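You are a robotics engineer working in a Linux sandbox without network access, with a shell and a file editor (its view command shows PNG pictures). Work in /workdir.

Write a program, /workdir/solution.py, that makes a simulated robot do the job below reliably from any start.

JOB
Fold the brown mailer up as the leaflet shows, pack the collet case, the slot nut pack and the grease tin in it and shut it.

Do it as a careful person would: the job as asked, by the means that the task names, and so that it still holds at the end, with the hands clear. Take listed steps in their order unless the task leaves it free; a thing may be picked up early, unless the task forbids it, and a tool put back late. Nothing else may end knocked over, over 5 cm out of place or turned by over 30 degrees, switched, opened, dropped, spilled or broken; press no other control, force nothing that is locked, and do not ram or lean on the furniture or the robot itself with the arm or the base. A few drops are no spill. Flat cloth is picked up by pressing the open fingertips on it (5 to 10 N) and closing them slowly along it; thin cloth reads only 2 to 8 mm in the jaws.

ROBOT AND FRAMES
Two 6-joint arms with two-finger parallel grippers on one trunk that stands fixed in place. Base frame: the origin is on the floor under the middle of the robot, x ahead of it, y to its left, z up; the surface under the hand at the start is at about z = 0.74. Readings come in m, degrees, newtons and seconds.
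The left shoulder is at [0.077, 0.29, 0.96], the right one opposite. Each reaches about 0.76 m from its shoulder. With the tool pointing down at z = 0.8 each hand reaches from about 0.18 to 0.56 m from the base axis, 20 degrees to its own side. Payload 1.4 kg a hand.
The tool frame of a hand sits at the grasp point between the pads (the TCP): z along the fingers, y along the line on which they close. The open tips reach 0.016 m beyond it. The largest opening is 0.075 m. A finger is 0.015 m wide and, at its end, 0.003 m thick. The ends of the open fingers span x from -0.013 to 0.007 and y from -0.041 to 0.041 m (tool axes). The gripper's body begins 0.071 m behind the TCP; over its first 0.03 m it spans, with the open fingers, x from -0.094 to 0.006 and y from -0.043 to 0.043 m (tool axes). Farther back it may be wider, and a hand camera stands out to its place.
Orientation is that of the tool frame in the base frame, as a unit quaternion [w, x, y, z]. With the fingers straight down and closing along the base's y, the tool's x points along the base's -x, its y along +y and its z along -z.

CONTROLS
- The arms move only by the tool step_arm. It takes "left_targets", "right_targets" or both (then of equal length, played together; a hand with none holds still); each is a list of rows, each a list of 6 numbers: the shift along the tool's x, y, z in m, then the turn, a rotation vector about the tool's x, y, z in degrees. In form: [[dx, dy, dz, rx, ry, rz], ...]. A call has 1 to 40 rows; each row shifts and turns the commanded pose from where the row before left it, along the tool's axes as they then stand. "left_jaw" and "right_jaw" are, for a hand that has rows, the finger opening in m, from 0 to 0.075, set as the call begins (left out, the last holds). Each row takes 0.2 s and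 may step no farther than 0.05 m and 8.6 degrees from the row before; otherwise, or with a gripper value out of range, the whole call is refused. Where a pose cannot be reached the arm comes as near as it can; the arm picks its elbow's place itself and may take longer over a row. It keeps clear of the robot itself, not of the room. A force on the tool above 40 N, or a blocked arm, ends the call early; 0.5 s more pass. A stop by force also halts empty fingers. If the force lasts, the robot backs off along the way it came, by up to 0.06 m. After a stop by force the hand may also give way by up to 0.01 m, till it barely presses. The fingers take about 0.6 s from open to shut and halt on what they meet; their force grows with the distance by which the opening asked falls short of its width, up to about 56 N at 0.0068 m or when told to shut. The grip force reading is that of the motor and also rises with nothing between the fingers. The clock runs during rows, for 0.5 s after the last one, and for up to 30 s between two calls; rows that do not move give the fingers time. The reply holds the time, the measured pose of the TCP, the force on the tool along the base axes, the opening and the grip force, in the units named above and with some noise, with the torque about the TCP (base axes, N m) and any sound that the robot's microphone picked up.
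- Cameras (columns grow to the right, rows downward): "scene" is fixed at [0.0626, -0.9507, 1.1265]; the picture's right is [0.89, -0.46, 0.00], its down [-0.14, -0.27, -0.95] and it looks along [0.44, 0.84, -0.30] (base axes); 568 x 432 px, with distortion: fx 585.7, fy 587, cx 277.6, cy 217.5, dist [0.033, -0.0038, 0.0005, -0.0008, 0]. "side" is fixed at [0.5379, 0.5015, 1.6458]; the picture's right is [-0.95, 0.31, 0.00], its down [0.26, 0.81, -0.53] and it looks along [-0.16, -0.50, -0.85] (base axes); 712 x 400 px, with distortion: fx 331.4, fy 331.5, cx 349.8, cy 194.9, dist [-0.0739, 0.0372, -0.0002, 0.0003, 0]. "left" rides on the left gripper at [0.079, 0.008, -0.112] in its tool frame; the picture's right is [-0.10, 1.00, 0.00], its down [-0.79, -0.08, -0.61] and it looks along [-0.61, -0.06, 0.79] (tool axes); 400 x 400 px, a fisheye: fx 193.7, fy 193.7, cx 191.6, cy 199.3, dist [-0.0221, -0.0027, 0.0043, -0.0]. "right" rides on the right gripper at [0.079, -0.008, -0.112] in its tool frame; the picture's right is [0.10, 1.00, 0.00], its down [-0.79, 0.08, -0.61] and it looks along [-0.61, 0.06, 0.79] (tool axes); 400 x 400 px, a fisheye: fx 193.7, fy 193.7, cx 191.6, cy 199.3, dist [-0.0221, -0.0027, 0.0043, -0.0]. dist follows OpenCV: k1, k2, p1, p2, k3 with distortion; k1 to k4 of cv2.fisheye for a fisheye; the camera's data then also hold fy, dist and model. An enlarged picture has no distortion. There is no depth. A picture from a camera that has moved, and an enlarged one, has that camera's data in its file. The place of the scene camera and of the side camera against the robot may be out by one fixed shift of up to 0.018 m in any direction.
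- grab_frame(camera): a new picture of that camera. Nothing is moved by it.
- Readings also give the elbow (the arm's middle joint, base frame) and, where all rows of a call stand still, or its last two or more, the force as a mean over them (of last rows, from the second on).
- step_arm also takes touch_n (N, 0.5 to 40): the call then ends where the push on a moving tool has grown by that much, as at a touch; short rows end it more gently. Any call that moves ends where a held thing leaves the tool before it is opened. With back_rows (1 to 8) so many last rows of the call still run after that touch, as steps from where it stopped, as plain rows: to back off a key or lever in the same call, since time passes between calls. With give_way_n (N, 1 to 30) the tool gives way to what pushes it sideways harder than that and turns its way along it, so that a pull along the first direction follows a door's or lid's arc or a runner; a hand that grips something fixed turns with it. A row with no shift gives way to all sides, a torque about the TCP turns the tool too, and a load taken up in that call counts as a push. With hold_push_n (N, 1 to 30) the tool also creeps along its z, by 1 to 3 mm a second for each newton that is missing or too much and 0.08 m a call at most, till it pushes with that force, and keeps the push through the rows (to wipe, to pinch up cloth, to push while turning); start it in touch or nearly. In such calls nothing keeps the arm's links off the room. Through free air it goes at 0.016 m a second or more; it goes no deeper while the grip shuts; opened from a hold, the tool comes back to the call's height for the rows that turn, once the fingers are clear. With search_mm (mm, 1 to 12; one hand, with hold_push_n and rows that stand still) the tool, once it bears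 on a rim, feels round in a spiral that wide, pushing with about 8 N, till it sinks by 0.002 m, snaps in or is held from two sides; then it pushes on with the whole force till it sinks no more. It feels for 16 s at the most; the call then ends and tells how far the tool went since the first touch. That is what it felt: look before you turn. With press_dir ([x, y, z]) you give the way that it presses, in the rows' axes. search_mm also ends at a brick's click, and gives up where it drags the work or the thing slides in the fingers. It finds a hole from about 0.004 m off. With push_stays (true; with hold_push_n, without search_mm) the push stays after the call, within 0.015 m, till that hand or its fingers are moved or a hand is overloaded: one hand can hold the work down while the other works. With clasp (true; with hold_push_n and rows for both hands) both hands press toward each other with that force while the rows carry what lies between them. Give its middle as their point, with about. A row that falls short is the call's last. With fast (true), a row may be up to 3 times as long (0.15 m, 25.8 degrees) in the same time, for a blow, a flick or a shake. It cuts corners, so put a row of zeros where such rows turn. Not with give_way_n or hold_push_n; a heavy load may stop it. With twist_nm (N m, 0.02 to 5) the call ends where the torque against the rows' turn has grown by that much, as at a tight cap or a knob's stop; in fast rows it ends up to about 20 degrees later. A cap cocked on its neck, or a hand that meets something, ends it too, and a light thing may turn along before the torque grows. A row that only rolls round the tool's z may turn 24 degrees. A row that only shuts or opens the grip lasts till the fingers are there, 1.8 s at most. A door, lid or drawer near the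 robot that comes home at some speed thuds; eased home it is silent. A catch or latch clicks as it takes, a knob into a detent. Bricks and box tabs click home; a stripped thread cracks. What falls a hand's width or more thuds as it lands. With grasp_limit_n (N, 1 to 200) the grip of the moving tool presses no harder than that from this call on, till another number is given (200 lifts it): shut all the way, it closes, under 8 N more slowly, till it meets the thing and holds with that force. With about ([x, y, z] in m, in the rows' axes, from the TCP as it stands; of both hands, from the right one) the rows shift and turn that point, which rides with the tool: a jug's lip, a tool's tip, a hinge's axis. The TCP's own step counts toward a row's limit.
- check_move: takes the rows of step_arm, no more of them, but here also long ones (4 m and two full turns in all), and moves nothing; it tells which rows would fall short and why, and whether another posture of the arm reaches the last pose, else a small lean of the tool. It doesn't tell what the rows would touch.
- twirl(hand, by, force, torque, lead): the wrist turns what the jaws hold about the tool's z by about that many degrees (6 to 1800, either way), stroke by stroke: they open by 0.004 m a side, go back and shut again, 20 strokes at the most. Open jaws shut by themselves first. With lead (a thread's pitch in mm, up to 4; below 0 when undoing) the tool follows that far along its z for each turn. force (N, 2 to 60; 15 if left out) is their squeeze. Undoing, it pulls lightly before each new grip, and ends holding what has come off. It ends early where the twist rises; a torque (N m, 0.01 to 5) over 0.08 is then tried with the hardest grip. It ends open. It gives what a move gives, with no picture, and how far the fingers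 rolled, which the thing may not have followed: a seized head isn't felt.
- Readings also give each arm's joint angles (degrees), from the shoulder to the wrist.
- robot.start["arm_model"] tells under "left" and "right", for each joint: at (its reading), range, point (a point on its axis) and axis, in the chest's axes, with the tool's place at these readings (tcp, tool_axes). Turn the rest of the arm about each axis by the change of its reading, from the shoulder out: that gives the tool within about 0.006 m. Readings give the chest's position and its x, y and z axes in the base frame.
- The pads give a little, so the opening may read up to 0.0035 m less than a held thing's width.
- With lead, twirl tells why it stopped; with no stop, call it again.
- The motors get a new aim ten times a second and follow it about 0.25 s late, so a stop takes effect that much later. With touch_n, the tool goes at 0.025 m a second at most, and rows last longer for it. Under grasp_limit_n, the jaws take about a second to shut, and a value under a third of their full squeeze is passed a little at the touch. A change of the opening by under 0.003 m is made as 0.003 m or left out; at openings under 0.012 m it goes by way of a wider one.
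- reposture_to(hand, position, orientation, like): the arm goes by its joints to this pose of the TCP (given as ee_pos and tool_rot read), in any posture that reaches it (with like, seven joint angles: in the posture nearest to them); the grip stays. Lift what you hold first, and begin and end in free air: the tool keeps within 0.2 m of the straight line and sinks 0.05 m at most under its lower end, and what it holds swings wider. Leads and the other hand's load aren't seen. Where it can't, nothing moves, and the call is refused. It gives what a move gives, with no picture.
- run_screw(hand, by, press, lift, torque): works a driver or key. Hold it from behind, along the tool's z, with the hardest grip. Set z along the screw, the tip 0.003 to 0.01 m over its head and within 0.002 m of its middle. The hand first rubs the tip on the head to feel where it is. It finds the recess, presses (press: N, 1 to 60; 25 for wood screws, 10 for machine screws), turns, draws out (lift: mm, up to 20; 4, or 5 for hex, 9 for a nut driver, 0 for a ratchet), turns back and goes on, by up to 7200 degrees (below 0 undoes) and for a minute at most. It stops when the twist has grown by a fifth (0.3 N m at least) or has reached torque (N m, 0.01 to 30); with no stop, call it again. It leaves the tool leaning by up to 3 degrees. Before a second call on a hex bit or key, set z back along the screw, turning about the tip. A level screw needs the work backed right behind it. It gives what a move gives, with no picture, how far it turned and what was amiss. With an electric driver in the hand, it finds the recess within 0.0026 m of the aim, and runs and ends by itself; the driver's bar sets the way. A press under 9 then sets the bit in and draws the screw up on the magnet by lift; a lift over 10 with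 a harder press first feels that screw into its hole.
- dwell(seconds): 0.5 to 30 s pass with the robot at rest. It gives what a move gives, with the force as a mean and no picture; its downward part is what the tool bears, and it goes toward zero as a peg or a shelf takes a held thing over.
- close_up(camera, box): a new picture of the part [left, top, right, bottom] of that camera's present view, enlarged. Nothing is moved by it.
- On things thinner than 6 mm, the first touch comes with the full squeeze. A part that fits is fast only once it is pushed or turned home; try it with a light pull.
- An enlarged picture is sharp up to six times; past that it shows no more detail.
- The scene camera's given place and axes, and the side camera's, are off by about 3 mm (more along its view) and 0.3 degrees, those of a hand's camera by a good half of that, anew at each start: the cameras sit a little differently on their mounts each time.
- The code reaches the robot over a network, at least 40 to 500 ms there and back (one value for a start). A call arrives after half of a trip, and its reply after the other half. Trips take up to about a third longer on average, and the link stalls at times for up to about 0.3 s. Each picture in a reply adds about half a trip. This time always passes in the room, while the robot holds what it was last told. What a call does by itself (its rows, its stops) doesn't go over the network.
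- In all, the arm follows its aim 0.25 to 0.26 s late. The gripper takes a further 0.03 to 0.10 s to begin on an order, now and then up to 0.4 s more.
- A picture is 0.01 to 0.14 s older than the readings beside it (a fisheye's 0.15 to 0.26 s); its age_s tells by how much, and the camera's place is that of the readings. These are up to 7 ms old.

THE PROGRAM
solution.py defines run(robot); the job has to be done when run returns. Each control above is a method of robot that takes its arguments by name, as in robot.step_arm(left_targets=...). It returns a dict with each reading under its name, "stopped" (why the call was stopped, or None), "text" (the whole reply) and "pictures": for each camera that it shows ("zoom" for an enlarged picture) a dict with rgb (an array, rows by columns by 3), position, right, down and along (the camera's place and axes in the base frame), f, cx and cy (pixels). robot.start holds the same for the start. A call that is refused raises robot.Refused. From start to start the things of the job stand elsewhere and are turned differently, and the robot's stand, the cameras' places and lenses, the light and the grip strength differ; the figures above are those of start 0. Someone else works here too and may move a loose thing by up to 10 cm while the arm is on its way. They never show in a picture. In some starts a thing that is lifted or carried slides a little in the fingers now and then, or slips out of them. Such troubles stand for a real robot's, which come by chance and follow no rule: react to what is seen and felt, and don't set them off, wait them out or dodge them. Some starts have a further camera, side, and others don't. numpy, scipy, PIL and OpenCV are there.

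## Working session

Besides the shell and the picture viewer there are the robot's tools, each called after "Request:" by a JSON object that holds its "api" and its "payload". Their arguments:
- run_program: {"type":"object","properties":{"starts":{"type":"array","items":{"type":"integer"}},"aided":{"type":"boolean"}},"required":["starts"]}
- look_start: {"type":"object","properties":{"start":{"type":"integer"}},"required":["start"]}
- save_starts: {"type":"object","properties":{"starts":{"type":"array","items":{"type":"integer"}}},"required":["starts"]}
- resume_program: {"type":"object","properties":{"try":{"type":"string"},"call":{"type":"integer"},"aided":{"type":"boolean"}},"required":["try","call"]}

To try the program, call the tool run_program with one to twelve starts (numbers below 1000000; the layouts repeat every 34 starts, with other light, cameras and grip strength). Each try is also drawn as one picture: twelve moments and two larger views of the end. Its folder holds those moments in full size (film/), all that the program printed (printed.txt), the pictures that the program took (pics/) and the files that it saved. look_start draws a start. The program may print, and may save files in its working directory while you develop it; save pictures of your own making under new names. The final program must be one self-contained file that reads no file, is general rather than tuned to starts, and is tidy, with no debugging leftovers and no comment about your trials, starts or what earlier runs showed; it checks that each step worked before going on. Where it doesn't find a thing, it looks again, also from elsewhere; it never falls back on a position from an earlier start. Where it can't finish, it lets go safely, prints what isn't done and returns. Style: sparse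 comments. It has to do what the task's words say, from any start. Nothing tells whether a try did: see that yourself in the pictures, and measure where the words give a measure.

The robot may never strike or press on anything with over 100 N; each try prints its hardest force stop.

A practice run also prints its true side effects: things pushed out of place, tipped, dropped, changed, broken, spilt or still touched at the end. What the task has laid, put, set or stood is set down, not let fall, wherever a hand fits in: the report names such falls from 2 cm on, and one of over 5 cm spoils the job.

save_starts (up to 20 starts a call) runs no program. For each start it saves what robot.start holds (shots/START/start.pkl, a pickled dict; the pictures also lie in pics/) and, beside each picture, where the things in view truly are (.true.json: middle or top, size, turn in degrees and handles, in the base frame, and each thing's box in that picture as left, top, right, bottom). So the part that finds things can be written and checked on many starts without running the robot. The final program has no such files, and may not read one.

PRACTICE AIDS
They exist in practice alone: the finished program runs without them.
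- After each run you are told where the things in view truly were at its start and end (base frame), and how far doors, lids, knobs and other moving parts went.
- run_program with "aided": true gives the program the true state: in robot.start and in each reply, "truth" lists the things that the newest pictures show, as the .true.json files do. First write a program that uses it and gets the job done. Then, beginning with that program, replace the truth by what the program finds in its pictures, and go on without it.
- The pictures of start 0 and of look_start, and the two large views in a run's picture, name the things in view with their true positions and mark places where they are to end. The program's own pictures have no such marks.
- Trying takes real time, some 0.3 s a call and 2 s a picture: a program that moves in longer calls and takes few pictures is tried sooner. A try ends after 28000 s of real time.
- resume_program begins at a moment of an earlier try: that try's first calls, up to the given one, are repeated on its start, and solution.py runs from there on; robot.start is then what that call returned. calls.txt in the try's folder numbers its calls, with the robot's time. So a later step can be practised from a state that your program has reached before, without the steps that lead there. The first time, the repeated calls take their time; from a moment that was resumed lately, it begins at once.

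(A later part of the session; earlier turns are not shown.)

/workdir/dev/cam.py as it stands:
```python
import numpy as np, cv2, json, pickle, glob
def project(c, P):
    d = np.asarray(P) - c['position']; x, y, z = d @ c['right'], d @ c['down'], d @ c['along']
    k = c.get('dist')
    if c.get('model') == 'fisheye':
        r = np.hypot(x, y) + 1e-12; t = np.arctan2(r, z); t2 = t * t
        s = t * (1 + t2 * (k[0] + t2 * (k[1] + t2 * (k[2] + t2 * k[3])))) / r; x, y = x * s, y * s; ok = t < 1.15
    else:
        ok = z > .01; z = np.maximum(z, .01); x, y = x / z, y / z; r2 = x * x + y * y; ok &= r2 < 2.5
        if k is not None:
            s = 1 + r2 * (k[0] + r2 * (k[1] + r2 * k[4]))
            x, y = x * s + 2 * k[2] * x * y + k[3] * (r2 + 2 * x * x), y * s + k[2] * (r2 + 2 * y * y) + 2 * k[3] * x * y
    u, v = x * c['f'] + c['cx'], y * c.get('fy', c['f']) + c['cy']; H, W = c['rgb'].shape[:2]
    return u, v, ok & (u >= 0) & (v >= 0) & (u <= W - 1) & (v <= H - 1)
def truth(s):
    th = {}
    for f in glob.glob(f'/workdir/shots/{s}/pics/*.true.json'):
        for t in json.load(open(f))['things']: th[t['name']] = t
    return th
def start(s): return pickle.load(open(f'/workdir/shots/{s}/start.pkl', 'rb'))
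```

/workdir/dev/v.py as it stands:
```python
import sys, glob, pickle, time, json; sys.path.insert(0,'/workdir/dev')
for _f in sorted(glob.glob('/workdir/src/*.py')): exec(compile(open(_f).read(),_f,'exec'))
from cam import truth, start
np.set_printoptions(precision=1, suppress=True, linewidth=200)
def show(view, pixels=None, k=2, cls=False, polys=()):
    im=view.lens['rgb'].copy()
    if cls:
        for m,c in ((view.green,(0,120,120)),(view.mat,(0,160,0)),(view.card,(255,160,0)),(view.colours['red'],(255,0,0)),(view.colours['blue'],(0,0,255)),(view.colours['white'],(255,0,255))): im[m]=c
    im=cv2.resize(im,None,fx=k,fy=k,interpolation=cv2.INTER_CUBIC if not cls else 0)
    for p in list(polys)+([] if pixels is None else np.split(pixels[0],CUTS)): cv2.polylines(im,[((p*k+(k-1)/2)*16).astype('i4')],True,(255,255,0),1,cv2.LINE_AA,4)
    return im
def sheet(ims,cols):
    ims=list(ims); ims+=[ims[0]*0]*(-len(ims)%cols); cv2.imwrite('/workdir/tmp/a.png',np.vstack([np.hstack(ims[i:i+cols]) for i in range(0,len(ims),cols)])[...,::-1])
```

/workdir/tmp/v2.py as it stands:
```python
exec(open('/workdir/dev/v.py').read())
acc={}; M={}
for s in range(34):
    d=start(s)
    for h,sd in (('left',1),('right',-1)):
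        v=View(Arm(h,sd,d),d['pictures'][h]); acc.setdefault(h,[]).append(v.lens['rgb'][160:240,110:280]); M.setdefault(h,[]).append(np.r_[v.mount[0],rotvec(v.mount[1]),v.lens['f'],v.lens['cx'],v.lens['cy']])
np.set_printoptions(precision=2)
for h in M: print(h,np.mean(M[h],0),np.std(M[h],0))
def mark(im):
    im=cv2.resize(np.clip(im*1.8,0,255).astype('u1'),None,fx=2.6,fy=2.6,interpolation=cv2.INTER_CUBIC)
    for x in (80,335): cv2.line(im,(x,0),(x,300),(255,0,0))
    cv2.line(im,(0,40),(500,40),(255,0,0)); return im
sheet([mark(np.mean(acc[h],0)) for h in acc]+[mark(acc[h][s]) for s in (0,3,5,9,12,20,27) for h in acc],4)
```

```bash
cd /workdir; cat src/d_vision.py; cat dev/aid.py
```

```text
# ---------------------------------------------------------------- seeing
def climb(score, x, steps, halvings=4):
    """Pattern search for the highest score."""
    x = A(x, float)
    best = score(x)
    for moves in np.diag(A(steps, float))[np.flatnonzero(steps)] * .5 ** np.arange(halvings)[:, None, None]:
        for _ in range(8):
            before = best
            for move in (*moves, *-moves):
                value = score(x + move)
                if value > best:
                    x, best = x + move, value
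            if best == before:
                break
    return x, best


def trace(outline, spacing):
    """Points along a closed outline, each with its outward normal."""
    points = []
    for a, b in zip(A(outline, float), np.roll(outline, -1, 0)):
        n = 1 + int(np.linalg.norm(b - a) / spacing)
        points += [(*(a + (b - a) * k / n), *unit((b - a)[::-1] * (1, -1)), k > 0) for k in range(n)]
    return A(points)


class View:
    """A hand camera's picture: its true pose, and its pixels sorted by colour."""

    def __init__(self, arm, picture):
        self.arm, self.q, self.way, self.lens = arm, arm.q, arm.way, picture
        self.eye, self.axes = self.pose(arm.fix)
        rgb = picture['rgb'].astype('f4')
        self.warmth = rgb[..., 0] - rgb[..., 1]
        r, g, b = np.log(cv2.GaussianBlur(rgb, (0, 0), .7) + 8).transpose(2, 0, 1)
        red, blue, light = r - g, b - g, g - 4.5
        mat = (red < -.36) & (blue < -.03) & (g > 3.6)
        if mat.sum() > 2000:
            red, blue, light = red - np.median(red[mat]) - .52, blue - np.median(blue[mat]) - .23, g - np.median(g[mat])
        self.mat = (red < -.33) & (blue < -.05) & (light > -1.1)
        self.green = (red < -.13) & (blue < -.07) & (light > -1.1)
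        self.card = (red > .05) & (red < .42) & (blue < -.13) & (light > -.9)
        self.colours = {'red': (red > .5) & (light > -1.3), 'blue': (blue > .13) & (red < -.1),
                        'white': (abs(red) < .13) & (abs(blue + .03) < .12) & (light > .22)}
        self.mailer = self.card.astype('f4') - self.green

    def pose(self, fix):
        p, R = true_pose(self.arm.side, self.q, self.way, fix)
        return p + R @ (self.arm.mount[0] + fix[12:15]), R @ rot(fix[15:]) @ self.arm.mount[1]

    def pixels(self, points, nudge=np.zeros(6)):
        """Columns and rows at which world points appear, with the camera shifted and turned by `nudge`."""
        p = (points - self.eye - nudge[:3]) @ (rot(nudge[3:]) @ self.axes)
        r = np.hypot(p[..., 0], p[..., 1]) + 1e-9
        t, k = np.minimum(np.arctan2(r, p[..., 2]), 1.3), self.lens['dist']
        scale = t * np.polyval([*k[::-1], 1], t * t) / r
        return p[..., :2] * scale[..., None] * (self.lens['f'], self.lens['fy']) + (self.lens['cx'], self.lens['cy'])

    def sample(self, image, pixels):
        return map_coordinates(image.astype('f4'), (pixels[..., 1], pixels[..., 0]), order=1)

    def stencil(self, polygons):
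        mask = np.zeros(self.card.shape, 'u1')
        for polygon in polygons:
            cv2.fillPoly(mask, [(polygon * 16).astype('i4')], 1, shift=4)
        return mask

    def overlap(self, image, polygons):
        return image[self.stencil(polygons) > 0].sum()


RIMS = [trace(PANELS[name][3], 7) for name in NAMES]
OWNER = np.repeat(np.arange(len(NAMES)), [len(rim) for rim in RIMS])
CUTS = np.cumsum([len(rim) for rim in RIMS])[:-1]
RIM = np.vstack(RIMS)
# Corners, the thumb notch and the tabs give no clean edge.
CLEAN = (RIM[:, 4] > 0) & ~((abs(RIM[:, 0]) < 14) & (RIM[:, 1] < -100)) & ~((abs(RIM[:, 0]) > 203) & (abs(abs(RIM[:, 1]) - 27.5) < 14))
FACES = A([np.c_[RIM[:, :2] - RIM[:, 2:4] * inset, np.full(len(RIM), z)] for inset, z in ((0, HALF), (0, -HALF), (3, 0))])


def rims(state):
    """Points round every panel (both faces, and a little inside) for x, y, yaw and the crease angles."""
    turns, shifts = map(A, zip(*panel_frames(dict(zip(CREASES, state[3:]))).values()))
    return (np.einsum('nij,knj->kni', turns[OWNER], FACES) + shifts[OWNER]) @ Rz(state[2]).T + (*state[:2], 0)


def panels(pixels):
    return np.split(pixels[0], CUTS) + np.split(pixels[1], CUTS)


def find_edges(view, pixels, reach):
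    """Rim points on the silhouette, their normals, and how far out along these the card meets green."""
    along = np.roll(pixels[0], -1, 0) - pixels[0]
    normal = along[:, ::-1] * (1, -1) / (np.linalg.norm(along, axis=1)[:, None] + 1e-9)
    depth = (pixels * normal).sum(2)
    normal *= np.where(depth[0] + depth[1] > 2 * depth[2], 1, -1)[:, None]
    face = (pixels[:2] * normal).sum(2).argmax(0)
    point = pixels[face, np.arange(len(face))]
    stencil = view.stencil(panels(pixels))
    index = np.flatnonzero(CLEAN & (view.sample(stencil, point + 2.5 * normal) + view.sample(stencil, point + 5 * normal) < .1))
    offsets = np.arange(-reach - 2.5, reach + 2.6, .5)
    line = point[index, None] + normal[index, None] * offsets[:, None]
    warmth, card, green = (view.sample(image, line) for image in (view.warmth, view.card, view.green))
    drop = (warmth[:, 3:-7] - warmth[:, 7:-3]) * (card[:, :-10] > .5) * (green[:, 10:] > .5)
    row, at = np.arange(len(index)), drop[:, 1:-1].argmax(1) + 1
    before, peak, after = (drop[row, at + k] for k in (-1, 0, 1))
    found = peak > 7
    offset = offsets[5 + at] + .25 * np.clip((before - after) / np.minimum(before - 2 * peak + after, -1e-6), -1, 1)
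    return (face[index[found]], index[found]), normal[index[found]], offset[found]


def fit_edges(views, draw, x, prior, spread, reaches=(8, 5, 3, 2, 2)):
    """Bend the parameters x, of which draw() gives the rim pixels in each view, to the edges seen."""
    x, free = A(x, float), np.flatnonzero(spread)
    stiff = 1 / A(spread, float)[free] ** 2
    for reach in reaches:
        pixels, moved = draw(x), [draw(x + step) for step in np.eye(len(x))[free] * .1]
        slopes, offsets = [], []
        for k, view in enumerate(views):
            pick, normal, offset = find_edges(view, pixels[k], reach)
            slopes.append(A([((m[k][pick] - pixels[k][pick]) * normal).sum(1) / .1 for m in moved]).T)
            offsets.append(offset)
        J, offset, step = np.vstack(slopes), np.concatenate(offsets), np.zeros(len(free))
        for _ in range(8):
            weight = (4 / reach) ** 2 / (1 + ((offset - J @ step) / (reach / 5)) ** 2)
            information = (J.T * weight) @ J + np.diag(stiff)
            step = np.linalg.solve(information, (J.T * weight) @ offset + stiff * (prior - x)[free])
        x[free] += step
    return x, information, int((abs(offset - J @ step) < .7).sum())


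def misfit(views, pixels):
    """Share of the drawn mailer that shows green."""
    drawn = [cv2.erode(view.stencil(panels(p)), np.ones((4, 4))) > 0 for view, p in zip(views, pixels)]
    green, card = (sum(image[mask].sum() for image, mask in zip(images, drawn))
                   for images in ([v.green for v in views], [v.card for v in views]))
    return green / (green + card + 1)


def fit_mailer(views, guess, spread, before):
    """The mailer's state that best explains the views, and the share of it that they contradict."""
    def draw(state):
        points = rims(state)
        return [view.pixels(points) for view in views]

    def score(state):
        fit = sum(view.overlap(view.mailer, panels(pixels)) for view, pixels in zip(views, draw(state)))
        return fit - 8 * (((state - guess) / np.maximum(spread, 1)) ** 2).sum()

    steps = np.where(spread >= 4, spread, 0)
    state = climb(score, guess, steps * (np.arange(len(guess)) < 3), 2)[0]
    # A crease that was worked may have stayed as it was, or lie anywhere short of its aim.
    guess = guess.copy()
    for k in 3 + np.flatnonzero((np.maximum(guess, before) > 25)[3:] & (steps >= 8)[3:]):
        angles, scores = (*np.linspace(guess[k], 0, 5), before[k]), []
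        for angle in angles:
            guess[k] = state[k] = angle
            scores.append(score(state) - 100 * bool(scores))
        guess[k] = state[k] = angles[np.argmax(scores)]
    state = fit_edges(views, draw, climb(score, state, steps, 3)[0], guess, spread)[0]
    return state, misfit(views, draw(state))


def fit_camera(view, points):
    """Shift and turn that bring a view into line with the flat mailer, and their information matrix."""
    def draw(nudge):
        return [view.pixels(points, nudge)]

    nudge = climb(lambda x: view.overlap(view.mailer, panels(draw(x)[0])), np.zeros(6), (0, 0, 12, 3, 3, 3), 3)[0]
    nudge, information, count = fit_edges([view], draw, nudge, np.zeros(6), (25, 25, 25, 6, 6, 6), (14, 10, 6, 4, 3, 2, 2))
    return nudge, information, count > 50 and misfit([view], draw(nudge)) < .04


def calibrate(views, state):
    """Find each arm's offsets, and the flat mailer's place, from views of it; returns the views that agree."""
    points, sights, arms = rims(state), [], list(dict.fromkeys(view.arm for view in views))
    for view in views:
        nudge, information, good = fit_camera(view, points)
        if good:
            scatter = np.linalg.inv(information) + np.diag([.5] * 3 + [.08] * 3) ** 2
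            sights.append((view, view.eye + nudge[:3], rot(nudge[3:]) @ view.axes, np.linalg.inv(np.linalg.cholesky(scatter))))
    spread = np.r_[[60, 60, 15], np.tile([1.5] * 5 + [3, 4, 4, 8] + [1] * 3 + [2] * 3 + [.25] * 3, len(arms))]
    middle = A([*state[:2], 0])

    def errors(x):
        fixes, turn, out = dict(zip(arms, x[3:].reshape(-1, 18))), Rz(x[2]), []
        for view, eye, axes, weight in sights:
            p, R = view.pose(fixes[view.arm])
            error = weight @ np.r_[turn.T @ (p - middle - (*x[:2], 0)) + middle - eye, rotvec(turn.T @ R @ axes.T)]
            out.append(error / (1 + error @ error / 30) ** .25)
        return np.concatenate([*out, x / spread])

    fit = least_squares(errors, np.r_[np.zeros(3), np.concatenate([arm.fix for arm in arms])], x_scale=spread, max_nfev=20)
    for arm, fix in zip(arms, fit.x[3:].reshape(-1, 18)):
        arm.fix = fix
    for view in views:
        view.eye, view.axes = view.pose(view.arm.fix)
    state[:3] += fit.x[:3]
    return [sight[0] for sight, error in zip(sights, fit.fun[:6 * len(sights)].reshape(-1, 6)) if error @ error < 40]


CELL = 5
GRID = np.stack(np.meshgrid(np.arange(0, 950., CELL), np.arange(-950, 750., CELL), [0.], indexing='ij'), -1)[:, :, 0]


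def cells(points):
    return np.rint((points - GRID[0, 0])[..., :2] / CELL).astype('i4')


def plan_view(views, images, height=0):
    """The sum of one image of each view, as seen from above at that height."""
    return sum(view.sample(image, view.pixels(GRID + UP * height)) for view, image in zip(views, images))


def find_flat_mailer(views):
    seen = np.pad(plan_view(views, [view.card * 1. - view.mat for view in views]), 55).astype('f4')
    best = -np.inf, None
    for yaw in range(0, 360, 6):
        state = np.r_[0, 0, yaw, np.zeros(len(CREASES))]
        shape = np.zeros((111, 111), 'f4')
        for outline in np.split(rims(state)[0], CUTS):
            cv2.fillPoly(shape, [(outline[:, 1::-1] / CELL + 55.5).astype('i4')], 1)
        shape -= .5 * (cv2.dilate(shape, np.ones((9, 9))) - shape)
        match = cv2.matchTemplate(seen, shape, cv2.TM_CCORR)
        if match.max() > best[0]:
            state[:2] = GRID.reshape(-1, 3)[match.argmax(), :2]
            best = match.max(), state
    return best[1]


class Bench:
    """The table's edges, the wall behind it, and the leaflet that leans back on its stand."""
    SHEET = A([(193 * up, y, 265 * up) for up in np.linspace(0, 1, 33) for y in np.linspace(-420, 0, 42)])

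    def __init__(self, views):
        mat = plan_view(views, [view.mat for view in views]) > .3 + .1 * len(views)
        x, y, _ = GRID[cv2.morphologyEx(mat.astype('u1'), cv2.MORPH_OPEN, np.ones((5, 5))) > 0].T
        if len(x) < 2000:
            raise Trouble('the table is not in sight')
        self.near, self.wall = np.percentile(x, (.3, 99.7))
        self.right, self.left = np.percentile(y, (.1, 99.8))
        paper = [view.colours['white'] + .4 * view.card - view.green for view in views]

        def score(place):
            sheet, normal, total = self.SHEET @ Rz(place[2]).T + (*place[:2], 0), Rz(place[2]) @ (-.81, 0, .59), 0
            for view, image in zip(views, paper):
                rays = sheet - view.eye
                total += view.sample(image, view.pixels(sheet)) @ (abs(rays @ normal) / (np.linalg.norm(rays, axis=1) + 30) ** 3)
            return total

        first = max(((self.wall - depth, y, 0) for depth in (280, 220) for y in range(-450, 100, 60)), key=score)
        place = climb(score, first, (24, 24, 8))[0]
        self.corner, self.axes = A([*place[:2], 0]), Rz(place[2])

    def off_leaflet(self, points):
        depth, along, z = np.moveaxis((points - self.corner) @ self.axes, -1, 0)
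        outside = A([(.73 * z - depth) * .81, abs(along + 210) - 210, z - 270])
        return np.linalg.norm(np.maximum(outside, 0), axis=0) + np.minimum(outside.max(0), 0)

    def room(self, points):
        """Distance of each point from the leaflet, the wall, and the door frame past the table's left end."""
        depth, short = self.wall - points[..., 0], self.left + 45 - points[..., 1]
        door = np.hypot(np.maximum(depth - 120, 0), np.maximum(short, 0))
        return np.minimum.reduce([self.off_leaflet(points), depth, door])

    def on_table(self, points, margin=0):
        x, y = points[..., 0], points[..., 1]
        return (x > self.near + margin) & (x < self.wall - margin) & (y < self.left - margin) & (y > self.right + margin)


class Thing:
    """One of the things to pack: its looks, where it lies, and its berth in the mailer."""

    def __init__(self, name, colour, size, berth, tilt):
        self.name, self.colour, self.size, self.berth, self.tilt = name, colour, A(size, float), berth, tilt
        self.round = size[0] == size[1]
        self.radius = size[0] / 2 if self.round else np.hypot(*size[:2]) / 2
        self.place, self.yaw = None, 0.
        outline = [(cos(a), sin(a)) for a in range(0, 360, 20)] if self.round else [(1, 1), (-1, 1), (-1, -1), (1, -1)]
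        self.corners = A([(x / 2, y / 2, z) for z in (1, .66 * self.round) for x, y in outline]) * self.size

    def points(self):
        top = self.corners[:len(self.corners) // 2]
        return np.linspace(top, np.roll(top, 1, 0), 1 if self.round else 6).reshape(-1, 3) * (1, 1, .7) @ Rz(self.yaw).T + self.place

    def outline(self, view, x, y, yaw, scale=1.):
        return cv2.convexHull(view.pixels(self.corners * (scale, scale, 1) @ Rz(yaw).T + (x, y, 0)).astype('f4'))[:, 0]

    def search(self, views, allowed):
        """Roughly where its colour shows as a patch of its own size, if anywhere."""
        def share(image, width):
            return cv2.blur(image, (width // CELL, width // CELL))

        def seen(images):
            return plan_view(views, images, self.size[2])

        bright = seen([view.green | view.card | np.any(list(view.colours.values()), 0) for view in views]) + .3
        own, blue = (seen([view.colours[colour] for view in views]) / bright for colour in (self.colour, 'blue'))
        score = share(own, 45) - share(own, 105) - (self.colour != 'blue') * 3 * share(blue, 55)
        score[~allowed] = 0
        self.place = GRID.reshape(-1, 3)[score.argmax()] if score.max() > .07 else None

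    def refine(self, views, allowed):
        """Fit its outline; False if it is not where it was thought to be."""
        if self.place is None:
            return False
        images = [np.any(list(view.colours.values()), 0) + 1. * view.colours[self.colour] - 2 * (view.mat | view.card) for view in views]

        def score(x):
            return sum(view.overlap(image, [self.outline(view, *x)]) for view, image in zip(views, images))

        turns = (0,) if self.round else (0, 45, 90, 135)
        x, best = max((climb(score, (*self.place[:2], self.yaw + turn), (8, 8, 0 if self.round else 16), 5) for turn in turns), key=lambda fit: fit[1])
        own, around = (sum(v.overlap(v.colours[self.colour], [self.outline(v, *x, scale)]) for v in views) for scale in (1, 1.7))
        other = sum(v.overlap(v.mat | v.card, [self.outline(v, *x)]) for v in views)
        if own < 20 or own < 1.5 * other or around > 1.7 * own or not allowed[tuple(cells(A([*x[:2], 0])))]:
            return False
        self.place, self.yaw = A([*x[:2], 0]), x[2]
        return True


# ---------------------------------------------------------------- practice aids
import pickle, json, time
np.set_printoptions(precision=1, suppress=True, linewidth=200)
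SHORT = {'front wall': 'front', 'back wall': 'back', 'lid': 'lid', 'tuck flap': 'tuck'}
for _w, _e in (('left', 'L'), ('right', 'R')):
    SHORT.update({f'{_w} front ear': 'front ear' + _e, f'{_w} back ear': 'back ear' + _e, f'{_w} lid wing': 'wing' + _e,
                  f'{_w} outer wall': 'outer' + _e, f'{_w} wall top': 'top' + _e, f'{_w} inner wall': 'inner' + _e})
def true_state(reading):
    th = {t['name']: t for t in reading.get('truth', [])}; m = th.get('brown mailer')
    ang = {SHORT[n[13:]]: t['now'] for n, t in th.items() if 'now' in t and n[13:] in SHORT}
    if m is None: return None, None, ang, th
    c = A(m['centre']) * 1000 - TABLE; yaw = m['yaw']; fr = panel_frames(ang); num = 0
    for n, t in th.items():
        k = SHORT.get(n[13:])
        if k and 'pivot' in t and k[:3] in ('out', 'top') and (k[0] == 'o' or 'outer' + k[-1] in ang):
            R, s = fr[k]; l = R @ [*PANELS[k][1], 0] + s; d = A(t['pivot']) * 1000 - TABLE - c
            num += complex(d[0], d[1]) * complex(l[0], l[1]).conjugate()
    if abs(num) > 1e4: yaw = yaw + np.clip(wrap(np.degrees(np.angle(num)) - yaw), -.5, .5)
    B = Rz(yaw); loc = lambda n, k: (A(th['brown mailer ' + n][k]) * 1000 - TABLE - A([c[0], c[1], 0])) @ B
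    for w, sg in (('back', 1), ('front', -1)):
        for e in ('left', 'right'):
            if w not in ang and f'brown mailer {e} {w} ear' in th:
                a = A(th[f'brown mailer {e} {w} ear']['axis']) @ B * (1 if e == 'left' else -1); ang[w] = np.degrees(np.arctan2(a[2] * sg, a[1]))
    for e in ('left', 'right'):
        if f'brown mailer {e} lid wing' in th:
            a = A(th[f'brown mailer {e} lid wing']['axis']) @ B * (1 if e == 'left' else -1); tot = np.degrees(np.arctan2(a[2], a[1]))
            if 'back' in ang and 'lid' not in ang: ang['lid'] = wrap(tot - ang['back'])
            if 'lid' in ang and 'back' not in ang: ang['back'] = wrap(tot - ang['lid'])
    return c, yaw, dict(sorted(ang.items(), key=lambda i: NAMES.index(i[0]))), th
def tell(job, tag='', arm=None, at=TIP, last={}):
    c, yaw, ang, th = true_state(job.rig.reading); s = ''
    if arm is not None: s = f' at {job.local(arm, A(at, float)).round().astype(int)} F {(-arm.force @ job.axes * [arm.side, 1, 1]).round().astype(int)} w{arm.width:.1f}'
    print(f'[{job.rig.n}] {tag}{s} |', '' if c is None else f'{c[0]:.0f},{c[1]:.0f} y{yaw:.1f} t{th["brown mailer"]["tilt"]}',
          ' '.join(f"{k.replace('front ear', 'fe').replace('back ear', 'be')}={v:.0f}" for k, v in ang.items() if abs(v - last.get(k, 0)) > 1.2)); last.update({k: v for k, v in ang.items() if abs(v - last.get(k, 0)) > 1.2})
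def see(job):
    c, yaw, ang, th = true_state(job.rig.reading)
    if c is not None: job.centre, job.axes = A([c[0], c[1], 0]), Rz(yaw)
    job.angles.update(ang)
    for t in job.things:
        if t.name in th: t.place, t.yaw = (A(th[t.name]['centre']) * 1000 - TABLE) * [1, 1, 0], th[t.name]['yaw']
def where(job):
    c, yaw, ang, th = true_state(job.rig.reading); c, B = (job.centre, job.axes) if c is None else (c * [1, 1, 0], Rz(yaw))
    return {t.name[:4]: ((((A(th[t.name]['centre']) * 1000 - TABLE) - c) @ B).round().astype(int).tolist(), th[t.name]['tilt']) for t in job.things if t.name in th}
_call = Rig.call
def _counted(self, control, **k):
    r = _call(self, control, **k); self.n += 1
    if r.get('stopped'): print(f'  [{self.n}] stopped:', r['stopped'][:110])
    odd = [l for l in r.get('text', '').split('\n') if l.strip() and not l.startswith(('t:', 'left_', 'right_', 'chest', 'left joints allow', 'right joints allow', 'truth', 'stops so far'))]
    if odd and control not in ('close_up', 'grab_frame') and not r.get('stopped'): print(f'  [{self.n}] text:', ' / '.join(odd).replace('out of reach, approached as far as the arm can', 'short')[:200])
    snd = [l for l in r.get('text', '').split('\n') if re.search('click|sound|thud|hear', l)]
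    if snd and r.get('stopped'): print(f'  [{self.n}] SOUND', snd[0][:100])
    self.bad += bool(r.get('stopped') or 'out of reach' in r.get('text', ''))
    if self.bad > 14: raise SystemExit
    return r
Rig.call = _counted; Rig.n = 0; Rig.bad = 0
def snap(job, cam='scene', P=(0, 30, 50), half=170, name=None):
    c = job.cams.get(cam) or job.cams['scene']; cam = cam if cam in job.cams else 'scene'
    d = (job.centre + job.axes @ A(P, float) + TABLE) / 1000 - c['position']; z = d @ c['along']
    x = d @ c['right'] / z * c['f'] + c['cx']; y = d @ c['down'] / z * c['f'] + c['cy']; r = half / 1000 / z * c['f']; H, W = c['rgb'].shape[:2]
    im = job.rig.call('close_up', camera=cam, box=[int(max(0, x - r)), int(max(0, y - r * .75)), int(min(W, x + r)), int(min(H, y + r * .75))])['pictures']['zoom']['rgb']
    job.snaps.append(cv2.putText(cv2.resize(im, (480, 360), interpolation=cv2.INTER_AREA), f'{job.rig.n} {name or ""}', (4, 16), 0, .55, (255, 255, 0), 1))
    S = job.snaps + [job.snaps[0] * 0] * (-len(job.snaps) % 3)
    cv2.imwrite('snaps.png', np.vstack([np.hstack(S[i:i + 3]) for i in range(0, len(S), 3)])[..., ::-1])
def save(job, tag):
    d = dict(arms=[a.__dict__ for a in job.arms], things=[t.__dict__ for t in job.things], bench=job.bench.__dict__, n=job.rig.n, cams=job.cams,
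             rest={k: v for k, v in job.__dict__.items() if k in ('state', 'work_area', 'gauge', 'slips')})
    pickle.dump(d, open(f'state_{tag}.pkl', 'wb')); print(f'== saved {tag} at call {job.rig.n} t={job.rig.reading["t"]:.0f}')
def begin(robot, run=None, tag=None):
    st = robot.start
    if run: robot.start = pickle.load(open('/workdir/shots/9/start.pkl', 'rb'))
    job = Closer(robot); job.snaps = []; job.gauge = np.zeros(3); job.cams = {k: v for k, v in st.get('pictures', {}).items() if k in ('scene', 'side')}
    if run:
        d = pickle.load(open(f'/workdir/runs/{run}/state_{tag}.pkl', 'rb')); job.rig.n = d['n']; job.cams = d['cams']; job.rig.reading = robot.start = st
        for o, v in zip([*job.arms, *job.things], d['arms'] + d['things']): o.__dict__.update(v)
        job.bench = Bench.__new__(Bench); job.bench.__dict__.update(d['bench']); job.__dict__.update(d['rest']); job.locate(job.state); job.choose_stations()
        if 'left_ee_pos' in st:
            for a in job.arms: a.read(st)
    return job
def compare(job, tag='seen'):
    c, yaw, ang, th = true_state(job.rig.reading)
    if c is None: return print(f'[{job.rig.n}] {tag}', job.state[:3], {k: round(v) for k, v in job.angles.items() if abs(v) > 3})
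    e = job.state[:3] - (*c[:2], yaw); e[2] = wrap(e[2])
    print(f'[{job.rig.n}] {tag} {job.state[:3]} err {e}', ' '.join(f"{k.replace('front ear', 'fe').replace('back ear', 'be')}={v:.0f}/{job.angles[k]:.0f}" for k, v in ang.items() if abs(v - job.angles[k]) > 3))
def spy(cls, name, after):
    f = getattr(cls, name)
    def g(self, *a, **k):
        r = f(self, *a, **k); after(self, r, *a); return r
    setattr(cls, name, g)
def _found(job, r, t, arm=None):
    th = true_state(job.rig.reading)[3]
    if arm and t.name in th: print(f'[{job.rig.n}] {t.name[:6]} {t.place[:2]} err {t.place[:2] - A(th[t.name]["centre"][:2]) * 1000} {0 if t.round else wrap(2 * (t.yaw - th[t.name]["yaw"])) / 2:.0f}')
spy(Job, 'inspect', lambda job, r, *a: compare(job)); spy(Mover, 'find', _found)
spy(Mover, 'drag', lambda job, r, c, d, p: tell(job, f'drag {c[0][:, :2].round().astype(int).tolist()} {d} {p[0]} -> {p[-1]}'))
def zoom(job, arm, P, half, size=720):
    c = job.rig.call('grab_frame', camera=arm.name)['pictures'][arm.name]
    d = (job.centre + job.axes @ A(P, float) + TABLE) / 1000 - c['position']; x, y, z = d @ c['right'], d @ c['down'], d @ c['along']
    r = np.hypot(x, y); th = np.arctan2(r, z); u, v = c['cx'] + c['f'] * th * x / r, c['cy'] + c['f'] * th * y / r; h = half / 1000 / np.linalg.norm(d) * c['f']
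    im = job.rig.call('close_up', camera=arm.name, box=[int(max(0, u - h)), int(max(0, v - h)), int(min(400, u + h)), int(min(400, v + h))])['pictures']['zoom']
    job.zooms = getattr(job, 'zooms', []) + [cv2.resize(im['rgb'], (size, size))]; cv2.imwrite('zooms.png', np.hstack(job.zooms)[..., ::-1]); return im
STAGES = dict(s='survey', a='arrange', f='fold_front', b='fold_back', e='fold_ears', w='fold_sides', p='pack', z='shut')
def play(robot, stages='safbewpz', run=None, tag=None, fresh=True):
    import traceback
    job = begin(robot, run, tag)
    try:
        if run and fresh:
            for a in job.arms: a.reset(); a.adrift = True
            job.inspect()
        for k in stages:
            getattr(job, STAGES[k])()
            if k == 's': compare(job); job.choose_stations(); print('stations', *(s.goal for s in job.stations))
            save(job, k)
    except Exception as e:
        print('FAILED', repr(e), [(f.name, f.lineno) for f in traceback.extract_tb(e.__traceback__)][1:]); tell(job)
    except SystemExit: print('too many stops')
    sys.stdout.flush(); open('log.txt', 'w').write(''.join(LOG)); _print(''.join(LOG[-3:])[-400:])
    return job
import sys, builtins, io
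LOG = []; _print = builtins.print
def print(*a, **k):
    b = io.StringIO(); _print(*a, **k, file=b); LOG.append(b.getvalue()); open('log.txt', 'a').write(b.getvalue())
def follow(job, base={}):
    c, yaw, ang, th = true_state(job.rig.reading); now = A([c[0], c[1], yaw]); base.setdefault('d', job.state[:3] - now)
    job.locate(np.r_[now + base['d'], job.state[3:]])
def fine(job, arm, tag):
    ang = true_state(job.rig.reading)[2]; e = END[arm.side]; o, t, i = (ang.get(k + e, np.nan) for k in SIDE)
    u = -93.2 - 53.1 * cos(o) - 6.8 * cos(o + t) - 54.4 * cos(o + t + i); z = 1.5 + 53.1 * sin(o) + 6.8 * sin(o + t) + 54.4 * sin(o + t + i)
    print(f'[{job.rig.n}] {tag} at {job.local(arm).round().astype(int)} Fz{-arm.force[2]:.0f} w{arm.width:.1f} g{job.rig.reading[arm.name + "_gripper_force"]} | {o} {t} {i} tab {u:.2f} {z:.2f} f{ang.get("front", 0):.0f} b{ang.get("back", 0):.0f}')
```

```bash
cd /workdir; cat dev/q.sh; cat dev/sum.py; cat dev/v2.py; python3 dev/sum.py 113 | cut -c1-420
```

```text
#!/bin/bash
# q.sh RUN_startN AFTER_PATTERN LINES
awk "/$2/{f=1} f" /workdir/runs/$1/log.txt | sed 's/ t0 */ /; s/  */ /g; s/\[ /[/g; s/(the readings.*//' | grep -v "${4:-^xxx}" | cut -c1-${W:-135} | head -${3:-30}
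import sys,glob,re
for f in sorted(glob.glob(f'/workdir/runs/{sys.argv[1]}_*/log.txt'), key=lambda f:int(re.search(r'start(\d+)',f)[1])):
    L=open(f).read().split('\n'); st={}; stage='-'; ev=[]
    for l in L:
        if '|' in l:
            for k,v in re.findall(r'(\w+)=(-?\d+)(?![/\d])',l.split('|')[1]): st[k]=int(v)
        m=re.match(r'== saved (\w) at call (\d+) t=(\d+)',l)
        if m: stage=m[1]; ev.append(f'{m[1]}{m[2]}')
        elif re.match(r'[a-zF].*: |FAILED|too many',l): ev.append('<'+re.sub(r'stopped in row \d+ ','',l)[:85]+'>')
        elif 'passed its limit' in l: ev.append('<'+re.sub(r'.*?(\[\d+\]).*(left|right).*at (\d+ N).*',r'\1 \2 \3',l)+'>')
    print(f.split('/')[3][4:], f"lid={st.get('lid')} tuck={st.get('tuck')}", ' '.join(ev))
exec(open('/workdir/dev/v.py').read())
import os
def load(run, tag, *nums):
    d = pickle.load(open(f'/workdir/runs/{run}/state_{tag}.pkl', 'rb')); views = []
    for n in nums:
        f = glob.glob(f'/workdir/runs/{run}/pics/{n:03d}_*.json')[0]; c = json.load(open(f)); c['rgb'] = cv2.imread(f[:-4] + 'png')[..., ::-1].copy()
        arm = Arm.__new__(Arm); arm.__dict__.update(d['arms'][0 if 'left' in os.path.basename(f) else 1])
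        R = np.c_[c['right'], c['down'], c['along']] @ arm.mount[1].T; p = A(c['position']) * 1000 - TABLE - R @ arm.mount[0]
        arm.q = inverse(arm.side, p, R); arm.way = np.zeros(6); views.append(View(arm, c))
    return d, views
def last(run, k=4):
    return sorted({int(os.path.basename(f)[:3]) for f in glob.glob(f'/workdir/runs/{run}/pics/*.json')})[-k:]
start102 lid=None tuck=None s40 <[80] right 45 N> <sliding the mailer: (right hand): the force on the tool passed its limit at 45 N (the> a107 <raising the front wall: the left arm cannot reach> <raising the front wall: the left arm cannot reach> <raising the front wall: the left arm cannot reach> <[183] right 40 N> <raising the front wall: (right hand): the force on the tool passed its limit at 40 N > <FAILED Troubl
start103 lid=91 tuck=88 s40 a53 <[78] right 40 N> <raising the front wall: (right hand): the force on the tool passed its limit at 40 N > f89 b122 e177 <[193] right 40 N> <rolling a side wall in: (right hand): the force on the tool passed its limit at 40 N > w321 p420 z469
start104 lid=91 tuck=88 s40 a56 f80 b113 e170 w300 p389 z435
start106 lid=91 tuck=88 s40 a95 f118 b152 e231 <[277] left 40 N> w381 p465 z511
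start107 lid=91 tuck=88 s38 a85 f108 b142 e188 w331 <carrying the grease tin: (left hand): the held thing left the tool; the commanded pos> p424 z471
start108 lid=91 tuck=88 s40 a74 <[94] right 40 N> <raising the front wall: (right hand): the force on the tool passed its limit at 40 N > f105 b138 e207 w333 p399 z446
start109 lid=91 tuck=88 s36 a84 f110 b141 e187 w318 p386 z432
start110 lid=None tuck=None s36 <FAILED Trouble('the collet case cannot be picked up') [('arrange', 1241), ('clear', 1>
start124 lid=91 tuck=88 s40 a83 f108 b142 e198 w586 <packing the collet case: the collet case cannot be picked up> p800 z847
start127 lid=91 tuck=88 s40 <[42] right 40 N> <sliding the mailer: (right hand): the force on the tool passed its limit at 40 N (the> <sliding the mailer: a finger slips off the edge> <sliding the mailer: a finger slips off the edge> a102 <[119] right 40 N> <raising the front wall: (right hand): the force on the tool passed its limit at 40 N > f130 b164 e219 w352 p463 z507
start130 lid=91 tuck=88 s36 a129 f153 b187 e243 w370 p439 z488
start133 lid=91 tuck=88 s40 <sliding the mailer: a finger slips off the edge> a123 <[143] right 40 N> <raising the front wall: (right hand): the force on the tool passed its limit at 40 N > f154 <[165] right 40 N> <raising the back wall: (right hand): the force on the tool passed its limit at 40 N (> b207 e253 w394 <carrying the collet case: (right hand): the held thing left the tool; the commanded p> p538 z586
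```

```bash
cd /workdir; cat src/i_close.py; cut -c1-170 runs/113_start102/log.txt | head -70
```

```text
# ---------------------------------------------------------------- shutting
ACROSS = aim(Rz(15) @ Ry(22) @ ALONG, A([0, -1, 0]))
# Tuck flap, push on it, draw along it.
FLAP_BEND = ((2, 3, 0), (12, 6.2, .8), (25, 6.5, .8), (40, 6.5, .5), (70, 6.2, 0), (82, 5.7, .6))
# Lid, tuck flap, push on the flap, push on the lid.
FLAP_IN = ((52, 86, 5.7, 3), (53, 102, 6, 4.5), (54, 118, 6.2, 5.5), (62, 116, 5.8, 6.5), (68, 110, 5.6, 6.5), (72, 105, 5.4, 6.5))


class Closer(Packer):
    def both(self, pose, *stages, **options):
        return self.rig.lines({arm: [pose(arm, *stage) for stage in stages] for arm in self.arms}, **options)

    def on_lid(self, arm, lid, push=0., gap=0, draw=0., along=50, u=30):
        """Fingertips on the outside of the lid."""
        return self.on_panel(arm, 'lid', {'back': 90, 'lid': lid}, (u, 107 + along, -4 - gap), lean(165, 42, 175), CORNER, A([0, draw, push]), True)

    def on_flap(self, lid, tuck, push=0., gap=0, draw=0.):
        """The left fingertips on the outside of the tuck flap, as square to it as the wrist allows."""
        R = Rx(np.clip(lid + tuck - 90, -22, 42)) @ lean(180, np.interp(tuck, (0, 50), (36, 24)), 180)
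        return self.on_panel(self.left, 'tuck', {'back': 90, 'lid': lid, 'tuck': tuck}, (-35, 246, -2.5 - gap + .5 * push), R, CORNER, A([0, draw, push]), True)

    def shim(self, arm, out=0, height=0, push=0):
        """Shut fingers laid across the top of a side wall, under the wing."""
        return self.at(arm, (-85 - out, -40, 59.5 + height), ACROSS, TIP - UP * 9, -push * UP)

    def approach_flap(self, lid, tuck):
        self.rig.swing({self.left: self.at(self.left, (-150, -10, 190), lean(172, 40, 180), CORNER)}, {self.left: 0})
        self.rig.move(self.left, self.on_flap(38, tuck / 2, 0, 22), self.on_flap(lid, tuck), speed=60, rest=0)

    def raise_lid(self):
        """Lift a lid whose flap has stayed outside, with a finger under the flap, and bend the flap anew."""
        rig, (L, R), lid, tuck = self.rig, self.arms, self.angles['lid'], min(self.angles['tuck'], 60)

        def pose(lid, push=0., gap=0, out=0):
            return self.on_panel(L, 'tuck', {'back': 90, 'lid': lid, 'tuck': tuck}, (-40 - out, 243, 6 + gap), ACROSS, TIP - UP * 9, -push * UP, True)

        self.travel({L: pose(lid, 0, 6, 90), R: self.shim(R, 60, 30)}, {L: 0, R: 0})
        rig.move(R, self.shim(R, 12, 8), self.shim(R, 12), self.shim(R, 12, 0, 10), speed=30)
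        rig.move(L, pose(lid, 0, 6), *(pose(a, 1) for a in np.linspace(lid, min(lid, 64), 2)), speed=60)
        tell(self, 'raised', L)
        rig.move(L, pose(66, 0, 4), pose(66, 0, 8, 100), speed=60)
        tell(self, 'off', L)
        self.approach_flap(50, tuck - 8)
        rig.move(L, *(self.on_flap(51, *stage) for stage in ((60, 2), (76, 4), (100, 5.5, 0, 1), (125, 5.5, 0, 1.5))), speed=35)
        tell(self, 'bent', L, CORNER)
        rig.wait(8)
        rig.move(L, self.on_flap(51, 105, 3), self.on_flap(51, 84, 1.5), speed=35)
        tell(self, 'bent', L, CORNER)
        rig.move(R, self.shim(R, 12), self.shim(R, 14, 4), self.shim(R, 50, 10), speed=40)

    def tuck_wings(self):
        """Each hand pinches a wing, turns it in and tips the lid, which comes to rest on the right fingers."""
        rig, (L, R), back, start = self.rig, self.arms, self.angles['back'], self.angles['lid']

        def pose(arm, lid, wing, draw=0, out=0, aside=0, skew=54):
            way, wing = A([cos(skew), -sin(skew), 0]), max(wing, min(self.angles['wing' + END[arm.side]], 80))
            pose = self.on_panel(arm, 'wingL', {'back': back, 'lid': lid, 'wingL': wing}, (-108, 180, -aside) - unit((1, -1, 0)) * out, aim(way, A([0, -1, 0])))
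            pose.push += self.axes @ Rx(lid) @ A([0, -.9, -.6]) * draw
            return pose

        def let_go(arm):
            rig.move(arm, pose(arm, 40, 87), jaw=18, rest=3)
            rig.move(arm, pose(arm, 39, 87, 0, 30, 0, 58), pose(arm, 25, 80, 0, 45, 50, 62), speed=60)

        self.travel({arm: pose(arm, start, 0, 0, 60) for arm in self.arms}, {arm: 36 for arm in self.arms})
        self.both(pose, (start, 0), speed=60)
        for arm in self.arms:
            rig.settle(arm)
        self.both(pose, (start, 0), jaws={arm: 0 for arm in self.arms}, rest=4)
        tell(self, 'pinched', L)
        tell(self, 'pinched', R)
        self.both(pose, (min(start, 3), 30), (3, 60), (6, 91, .6), speed=60)
        tell(self, 'over', L)
        for arm in self.arms:
            self.still_pinched(arm)
        self.both(pose, (14, 91, 1), (41, 91, 1), speed=40)
        tell(self, 'tipped', L)
        rig.wait(4)
        rig.lines({R: [pose(R, 41, 90, 2)], L: [pose(L, 40, 88)]}, speed=40)
        let_go(L)
        self.approach_flap(38, 0)
        rig.lines({R: [pose(R, 41, 88)], L: [self.on_flap(41, 2, 1.8)]}, speed=25)
        let_go(R)
        tell(self, 'off', L, CORNER)
        rig.swing({R: self.shim(R, 70, 40)}, {R: 0})
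        rig.move(R, self.shim(R, 30, 4), speed=60)
        rig.settle(R)
        rig.move(R, self.shim(R, 0, 3), self.shim(R), self.shim(R, 0, 0, 6), speed=30)
        tell(self, 'shim', R, TIP - UP * 9)

    def bend_flap(self):
        """Bend the flap while the lid rests on the right fingers, then draw these out."""
        rig, (L, R) = self.rig, self.arms
        for tuck, push, draw in FLAP_BEND:
            rig.move(L, self.on_flap(51, tuck, push, 0, draw), speed=35)
        rig.move(R, self.shim(R), self.shim(R, 5, 3), self.shim(R, 50, 10), speed=40)
        tell(self, 'unshim', L, CORNER)

    def press_home(self, share):
        """Hold the flap bent in while the other hand presses the lid down."""
        rig, (L, R) = self.rig, self.arms
        rig.swing({R: self.at(R, (-150, 40, 125), lean(165, 42, 175), CORNER)})
        rig.move(R, self.on_lid(R, 50, 0, 20), self.on_lid(R, 50), speed=60)
        for lid, tuck, push, press in FLAP_IN:
            rig.lines({L: [self.on_flap(lid, tuck, push * share)], R: [self.on_lid(R, lid, press * share, 0, 1)]}, speed=30)
            tell(self, f'{lid} {tuck}', L, CORNER)
        rig.move(L, self.on_flap(72, 103), self.on_flap(66, 100, 0, 25), self.on_flap(60, 90, 0, 60), speed=40)
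        tell(self, 'off', R, CORNER)
        for step in ((80, 8), (90, 12), (90, 20)):
            rig.move(R, self.on_lid(R, *step), speed=30)
            tell(self, f'{step}', R, CORNER)
        rig.wait(8)
        rig.move(R, self.on_lid(R, 90), self.on_lid(R, 90, 0, 50), speed=30)
        tell(self, 'off')

    def shut(self):
        def reached(*angles):
            expected.update(zip(('lid', 'tuck', 'wingL', 'wingR'), angles))

        def step():
            again = self.angles['lid'] > 35
            if again:
                reached((55, 15), (self.angles['tuck'], 10), (87, 4), (87, 4))
                self.raise_lid()
            else:
                self.square_box()
                reached((20, 15), (0, 6), (50, 20), (50, 20))
                self.tuck_wings()
                reached((50, 15), (40, 20), (87, 4), (87, 4))
                self.bend_flap()
            reached((60, 20), (50, 20), (87, 4), (87, 4))
            self.press_home(.75 if again else 1)
            reached((90, 8), (90, 20), (90, 0), (90, 0))

        expected = {}
        self.attempt('shutting the lid', step, expected, lambda: self.stand(78, 'lid') and self.stand(65, 'tuck'), 4)
[40] good [1, 1, 1, 1, 1, 1, 1, 1, 1, 1, 1, 1, 1, 1, 1, 1, 1, 1, 1, 1, 1] | 486,77 y42.3 t0 
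[40] seen [490.4  59.1  39.9] err [  4.4 -17.9  -2.4] 
stations [385.  35. -90.] [386.   30.5 -90. ] [392.   33.6 -90. ]
== saved s at call 40 t=68
[44] span -8 z 0.1 -1.2 | 489,73 y41.7 t0 
[45] span -16 z 0.6 -0.7 | 463,58 y27.7 t0 
[55] drag [[40, 257], [-50, -107]] [14, 14] [490.4  59.1  39.9] -> [423.5  23.2 -28.5] | 392,49 y-34.5 t0 
[58] fit 0.049 | 392,49 y-34.6 t0 
[58] fit 0.038 | 392,49 y-34.6 t0 
[58] fit 0.056 | 392,49 y-34.6 t0 
[58] fit 0.047 | 392,49 y-34.6 t0 
[61] seen [394.9  34.5 -37.1] err [  2.9 -14.5  -2.5] 
[64] slot n [ 374.5 -202.5] err [ -6.5 -15.5] -2
[76] slot n [ 336. -310.] err [-14. -11.] -0
[79] seen [395.6  34.7 -37. ] err [  3.6 -14.3  -2.4] 
  [80] stopped: stopped in row 22 (right hand): the force on the tool passed its limit at 45 N (the readings are from after th
sliding the mailer: stopped in row 22 (right hand): the force on the tool passed its limit at 45 N (the readings are from after the stop); the commanded pose is now the m
[91] seen [396.4  35.1 -36.4] err [  3.4 -13.9  -2.5] 
[95] span -15 z 0.1 1.3 | 384,49 y-38.6 t0 beR=3
[96] span -17 z -0.8 -0.6 | 381,49 y-42.5 t0 beR=0
[104] drag [[-126, 171], [140, 76]] [14, 26] [396.4  35.1 -36.4] -> [385.  35. -90.] | 376,53 y-90.0 t0 
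[107] seen [380.3  39.4 -92.5] err [  4.3 -13.6  -2.2] 
== saved a at call 107 t=178
[110] hold -30 15 14 at [-34  11  -3] F [  1   1 -15] w0.0 | 376,53 y-90.1 t0 
[114] prised 23 r47/50 at [-133  -78   18] F [3 1 0] w75.0 | 376,53 y-90.2 t0 feL=23
[115] prised 40 r47/50 at [-126  -78   30] F [3 1 0] w75.0 | 376,53 y-90.2 t0 feL=39
[116] let go | 376,53 y-90.2 t0 feL=15
[123] shut at [-107  -82   13] F [2 0 0] w2.2 | 376,53 y-90.2 t0 feL=36
raising the front wall: the left arm cannot reach
[134] seen [379.8  39.1 -92.5] err [  3.8 -13.9  -2.3] front=1/12
[137] hold -30 15 14 at [-35  10  -3] F [  0   0 -14] w0.0 | 376,53 y-90.0 t0 
[144] shut at [-107  -79   17] F [ 4  1 -1] w2.2 | 376,53 y-89.3 t0 front=10 feL=35
raising the front wall: the left arm cannot reach
[155] seen [379.1  38.3 -91.6] err [  3.1 -14.7  -2.3] front=1/12 feL=16/13
[158] hold -30 15 14 at [-35  11  -3] F [  1   1 -15] w0.0 | 376,53 y-89.3 t0 front=1
[162] shut at [-108  -79   18] F [2 0 0] w2.2 | 375,52 y-88.4 t0 front=9
raising the front wall: the left arm cannot reach
[173] seen [378.7  37.8 -90.8] err [  3.7 -14.2  -2.4] front=1/12
[176] hold -30 15 14 at [-35  12  -3] F [ -1  -1 -12] w0.0 | 375,52 y-88.4 t0 front=1
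  [183] stopped: stopped in row 1 (right hand): the force on the tool passed its limit at 40 N (the readings are from after the
raising the front wall: stopped in row 1 (right hand): the force on the tool passed its limit at 40 N (the readings are from after the stop); the commanded pose is now th
[194] seen [380.5  36.7 -90.4] err [  3.5 -15.3  -2.3] front=1/11
FAILED Trouble('raising the front wall failed') [('fold_front', 1660), ('attempt', 933)]
[194]  | 377,52 y-88.1 t0 feL=17
```

```bash
cd /workdir; ls runs/113_start102; sed -n '78,84p' runs/113_start102/calls.txt | cut -c1-300; cat runs/113_start102/printed.txt | tail -8 | cut -c1-400; cat dev/v.py
```

```text
calls.txt
film
film.png
log.txt
pics
printed.txt
solution.py
state_a.pkl
state_s.pkl
78 133.5 s grab_frame
79 133.6 s grab_frame
80 139.0 s step_arm
81 140.4 s step_arm
82 143.3 s step_arm
83 144.7 s step_arm
84 147.6 s step_arm
[194] seen [380.5  36.7 -90.4] err [  3.5 -15.3  -2.3] front=1/11
FAILED Trouble('raising the front wall failed') [('fold_front', 1660), ('attempt', 933)]
[194]  | 377,52 y-88.1 t0 feL=17

import sys, glob, pickle, time, json; sys.path.insert(0,'/workdir/dev')
for _f in sorted(glob.glob('/workdir/src/*.py')): exec(compile(open(_f).read(),_f,'exec'))
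from cam import truth, start
np.set_printoptions(precision=1, suppress=True, linewidth=200)
def show(view, pixels=None, k=2, cls=False, polys=()):
    im=view.lens['rgb'].copy()
    if cls:
        for m,c in ((view.green,(0,120,120)),(view.mat,(0,160,0)),(view.card,(255,160,0)),(view.colours['red'],(255,0,0)),(view.colours['blue'],(0,0,255)),(view.colours['white'],(255,0,255))): im[m]=c
    im=cv2.resize(im,None,fx=k,fy=k,interpolation=cv2.INTER_CUBIC if not cls else 0)
    for p in list(polys)+([] if pixels is None else np.split(pixels[0],CUTS)): cv2.polylines(im,[((p*k+(k-1)/2)*16).astype('i4')],True,(255,255,0),1,cv2.LINE_AA,4)
    return im
def sheet(ims,cols):
    ims=list(ims); ims+=[ims[0]*0]*(-len(ims)%cols); cv2.imwrite('/workdir/tmp/a.png',np.vstack([np.hstack(ims[i:i+cols]) for i in range(0,len(ims),cols)])[...,::-1])
```

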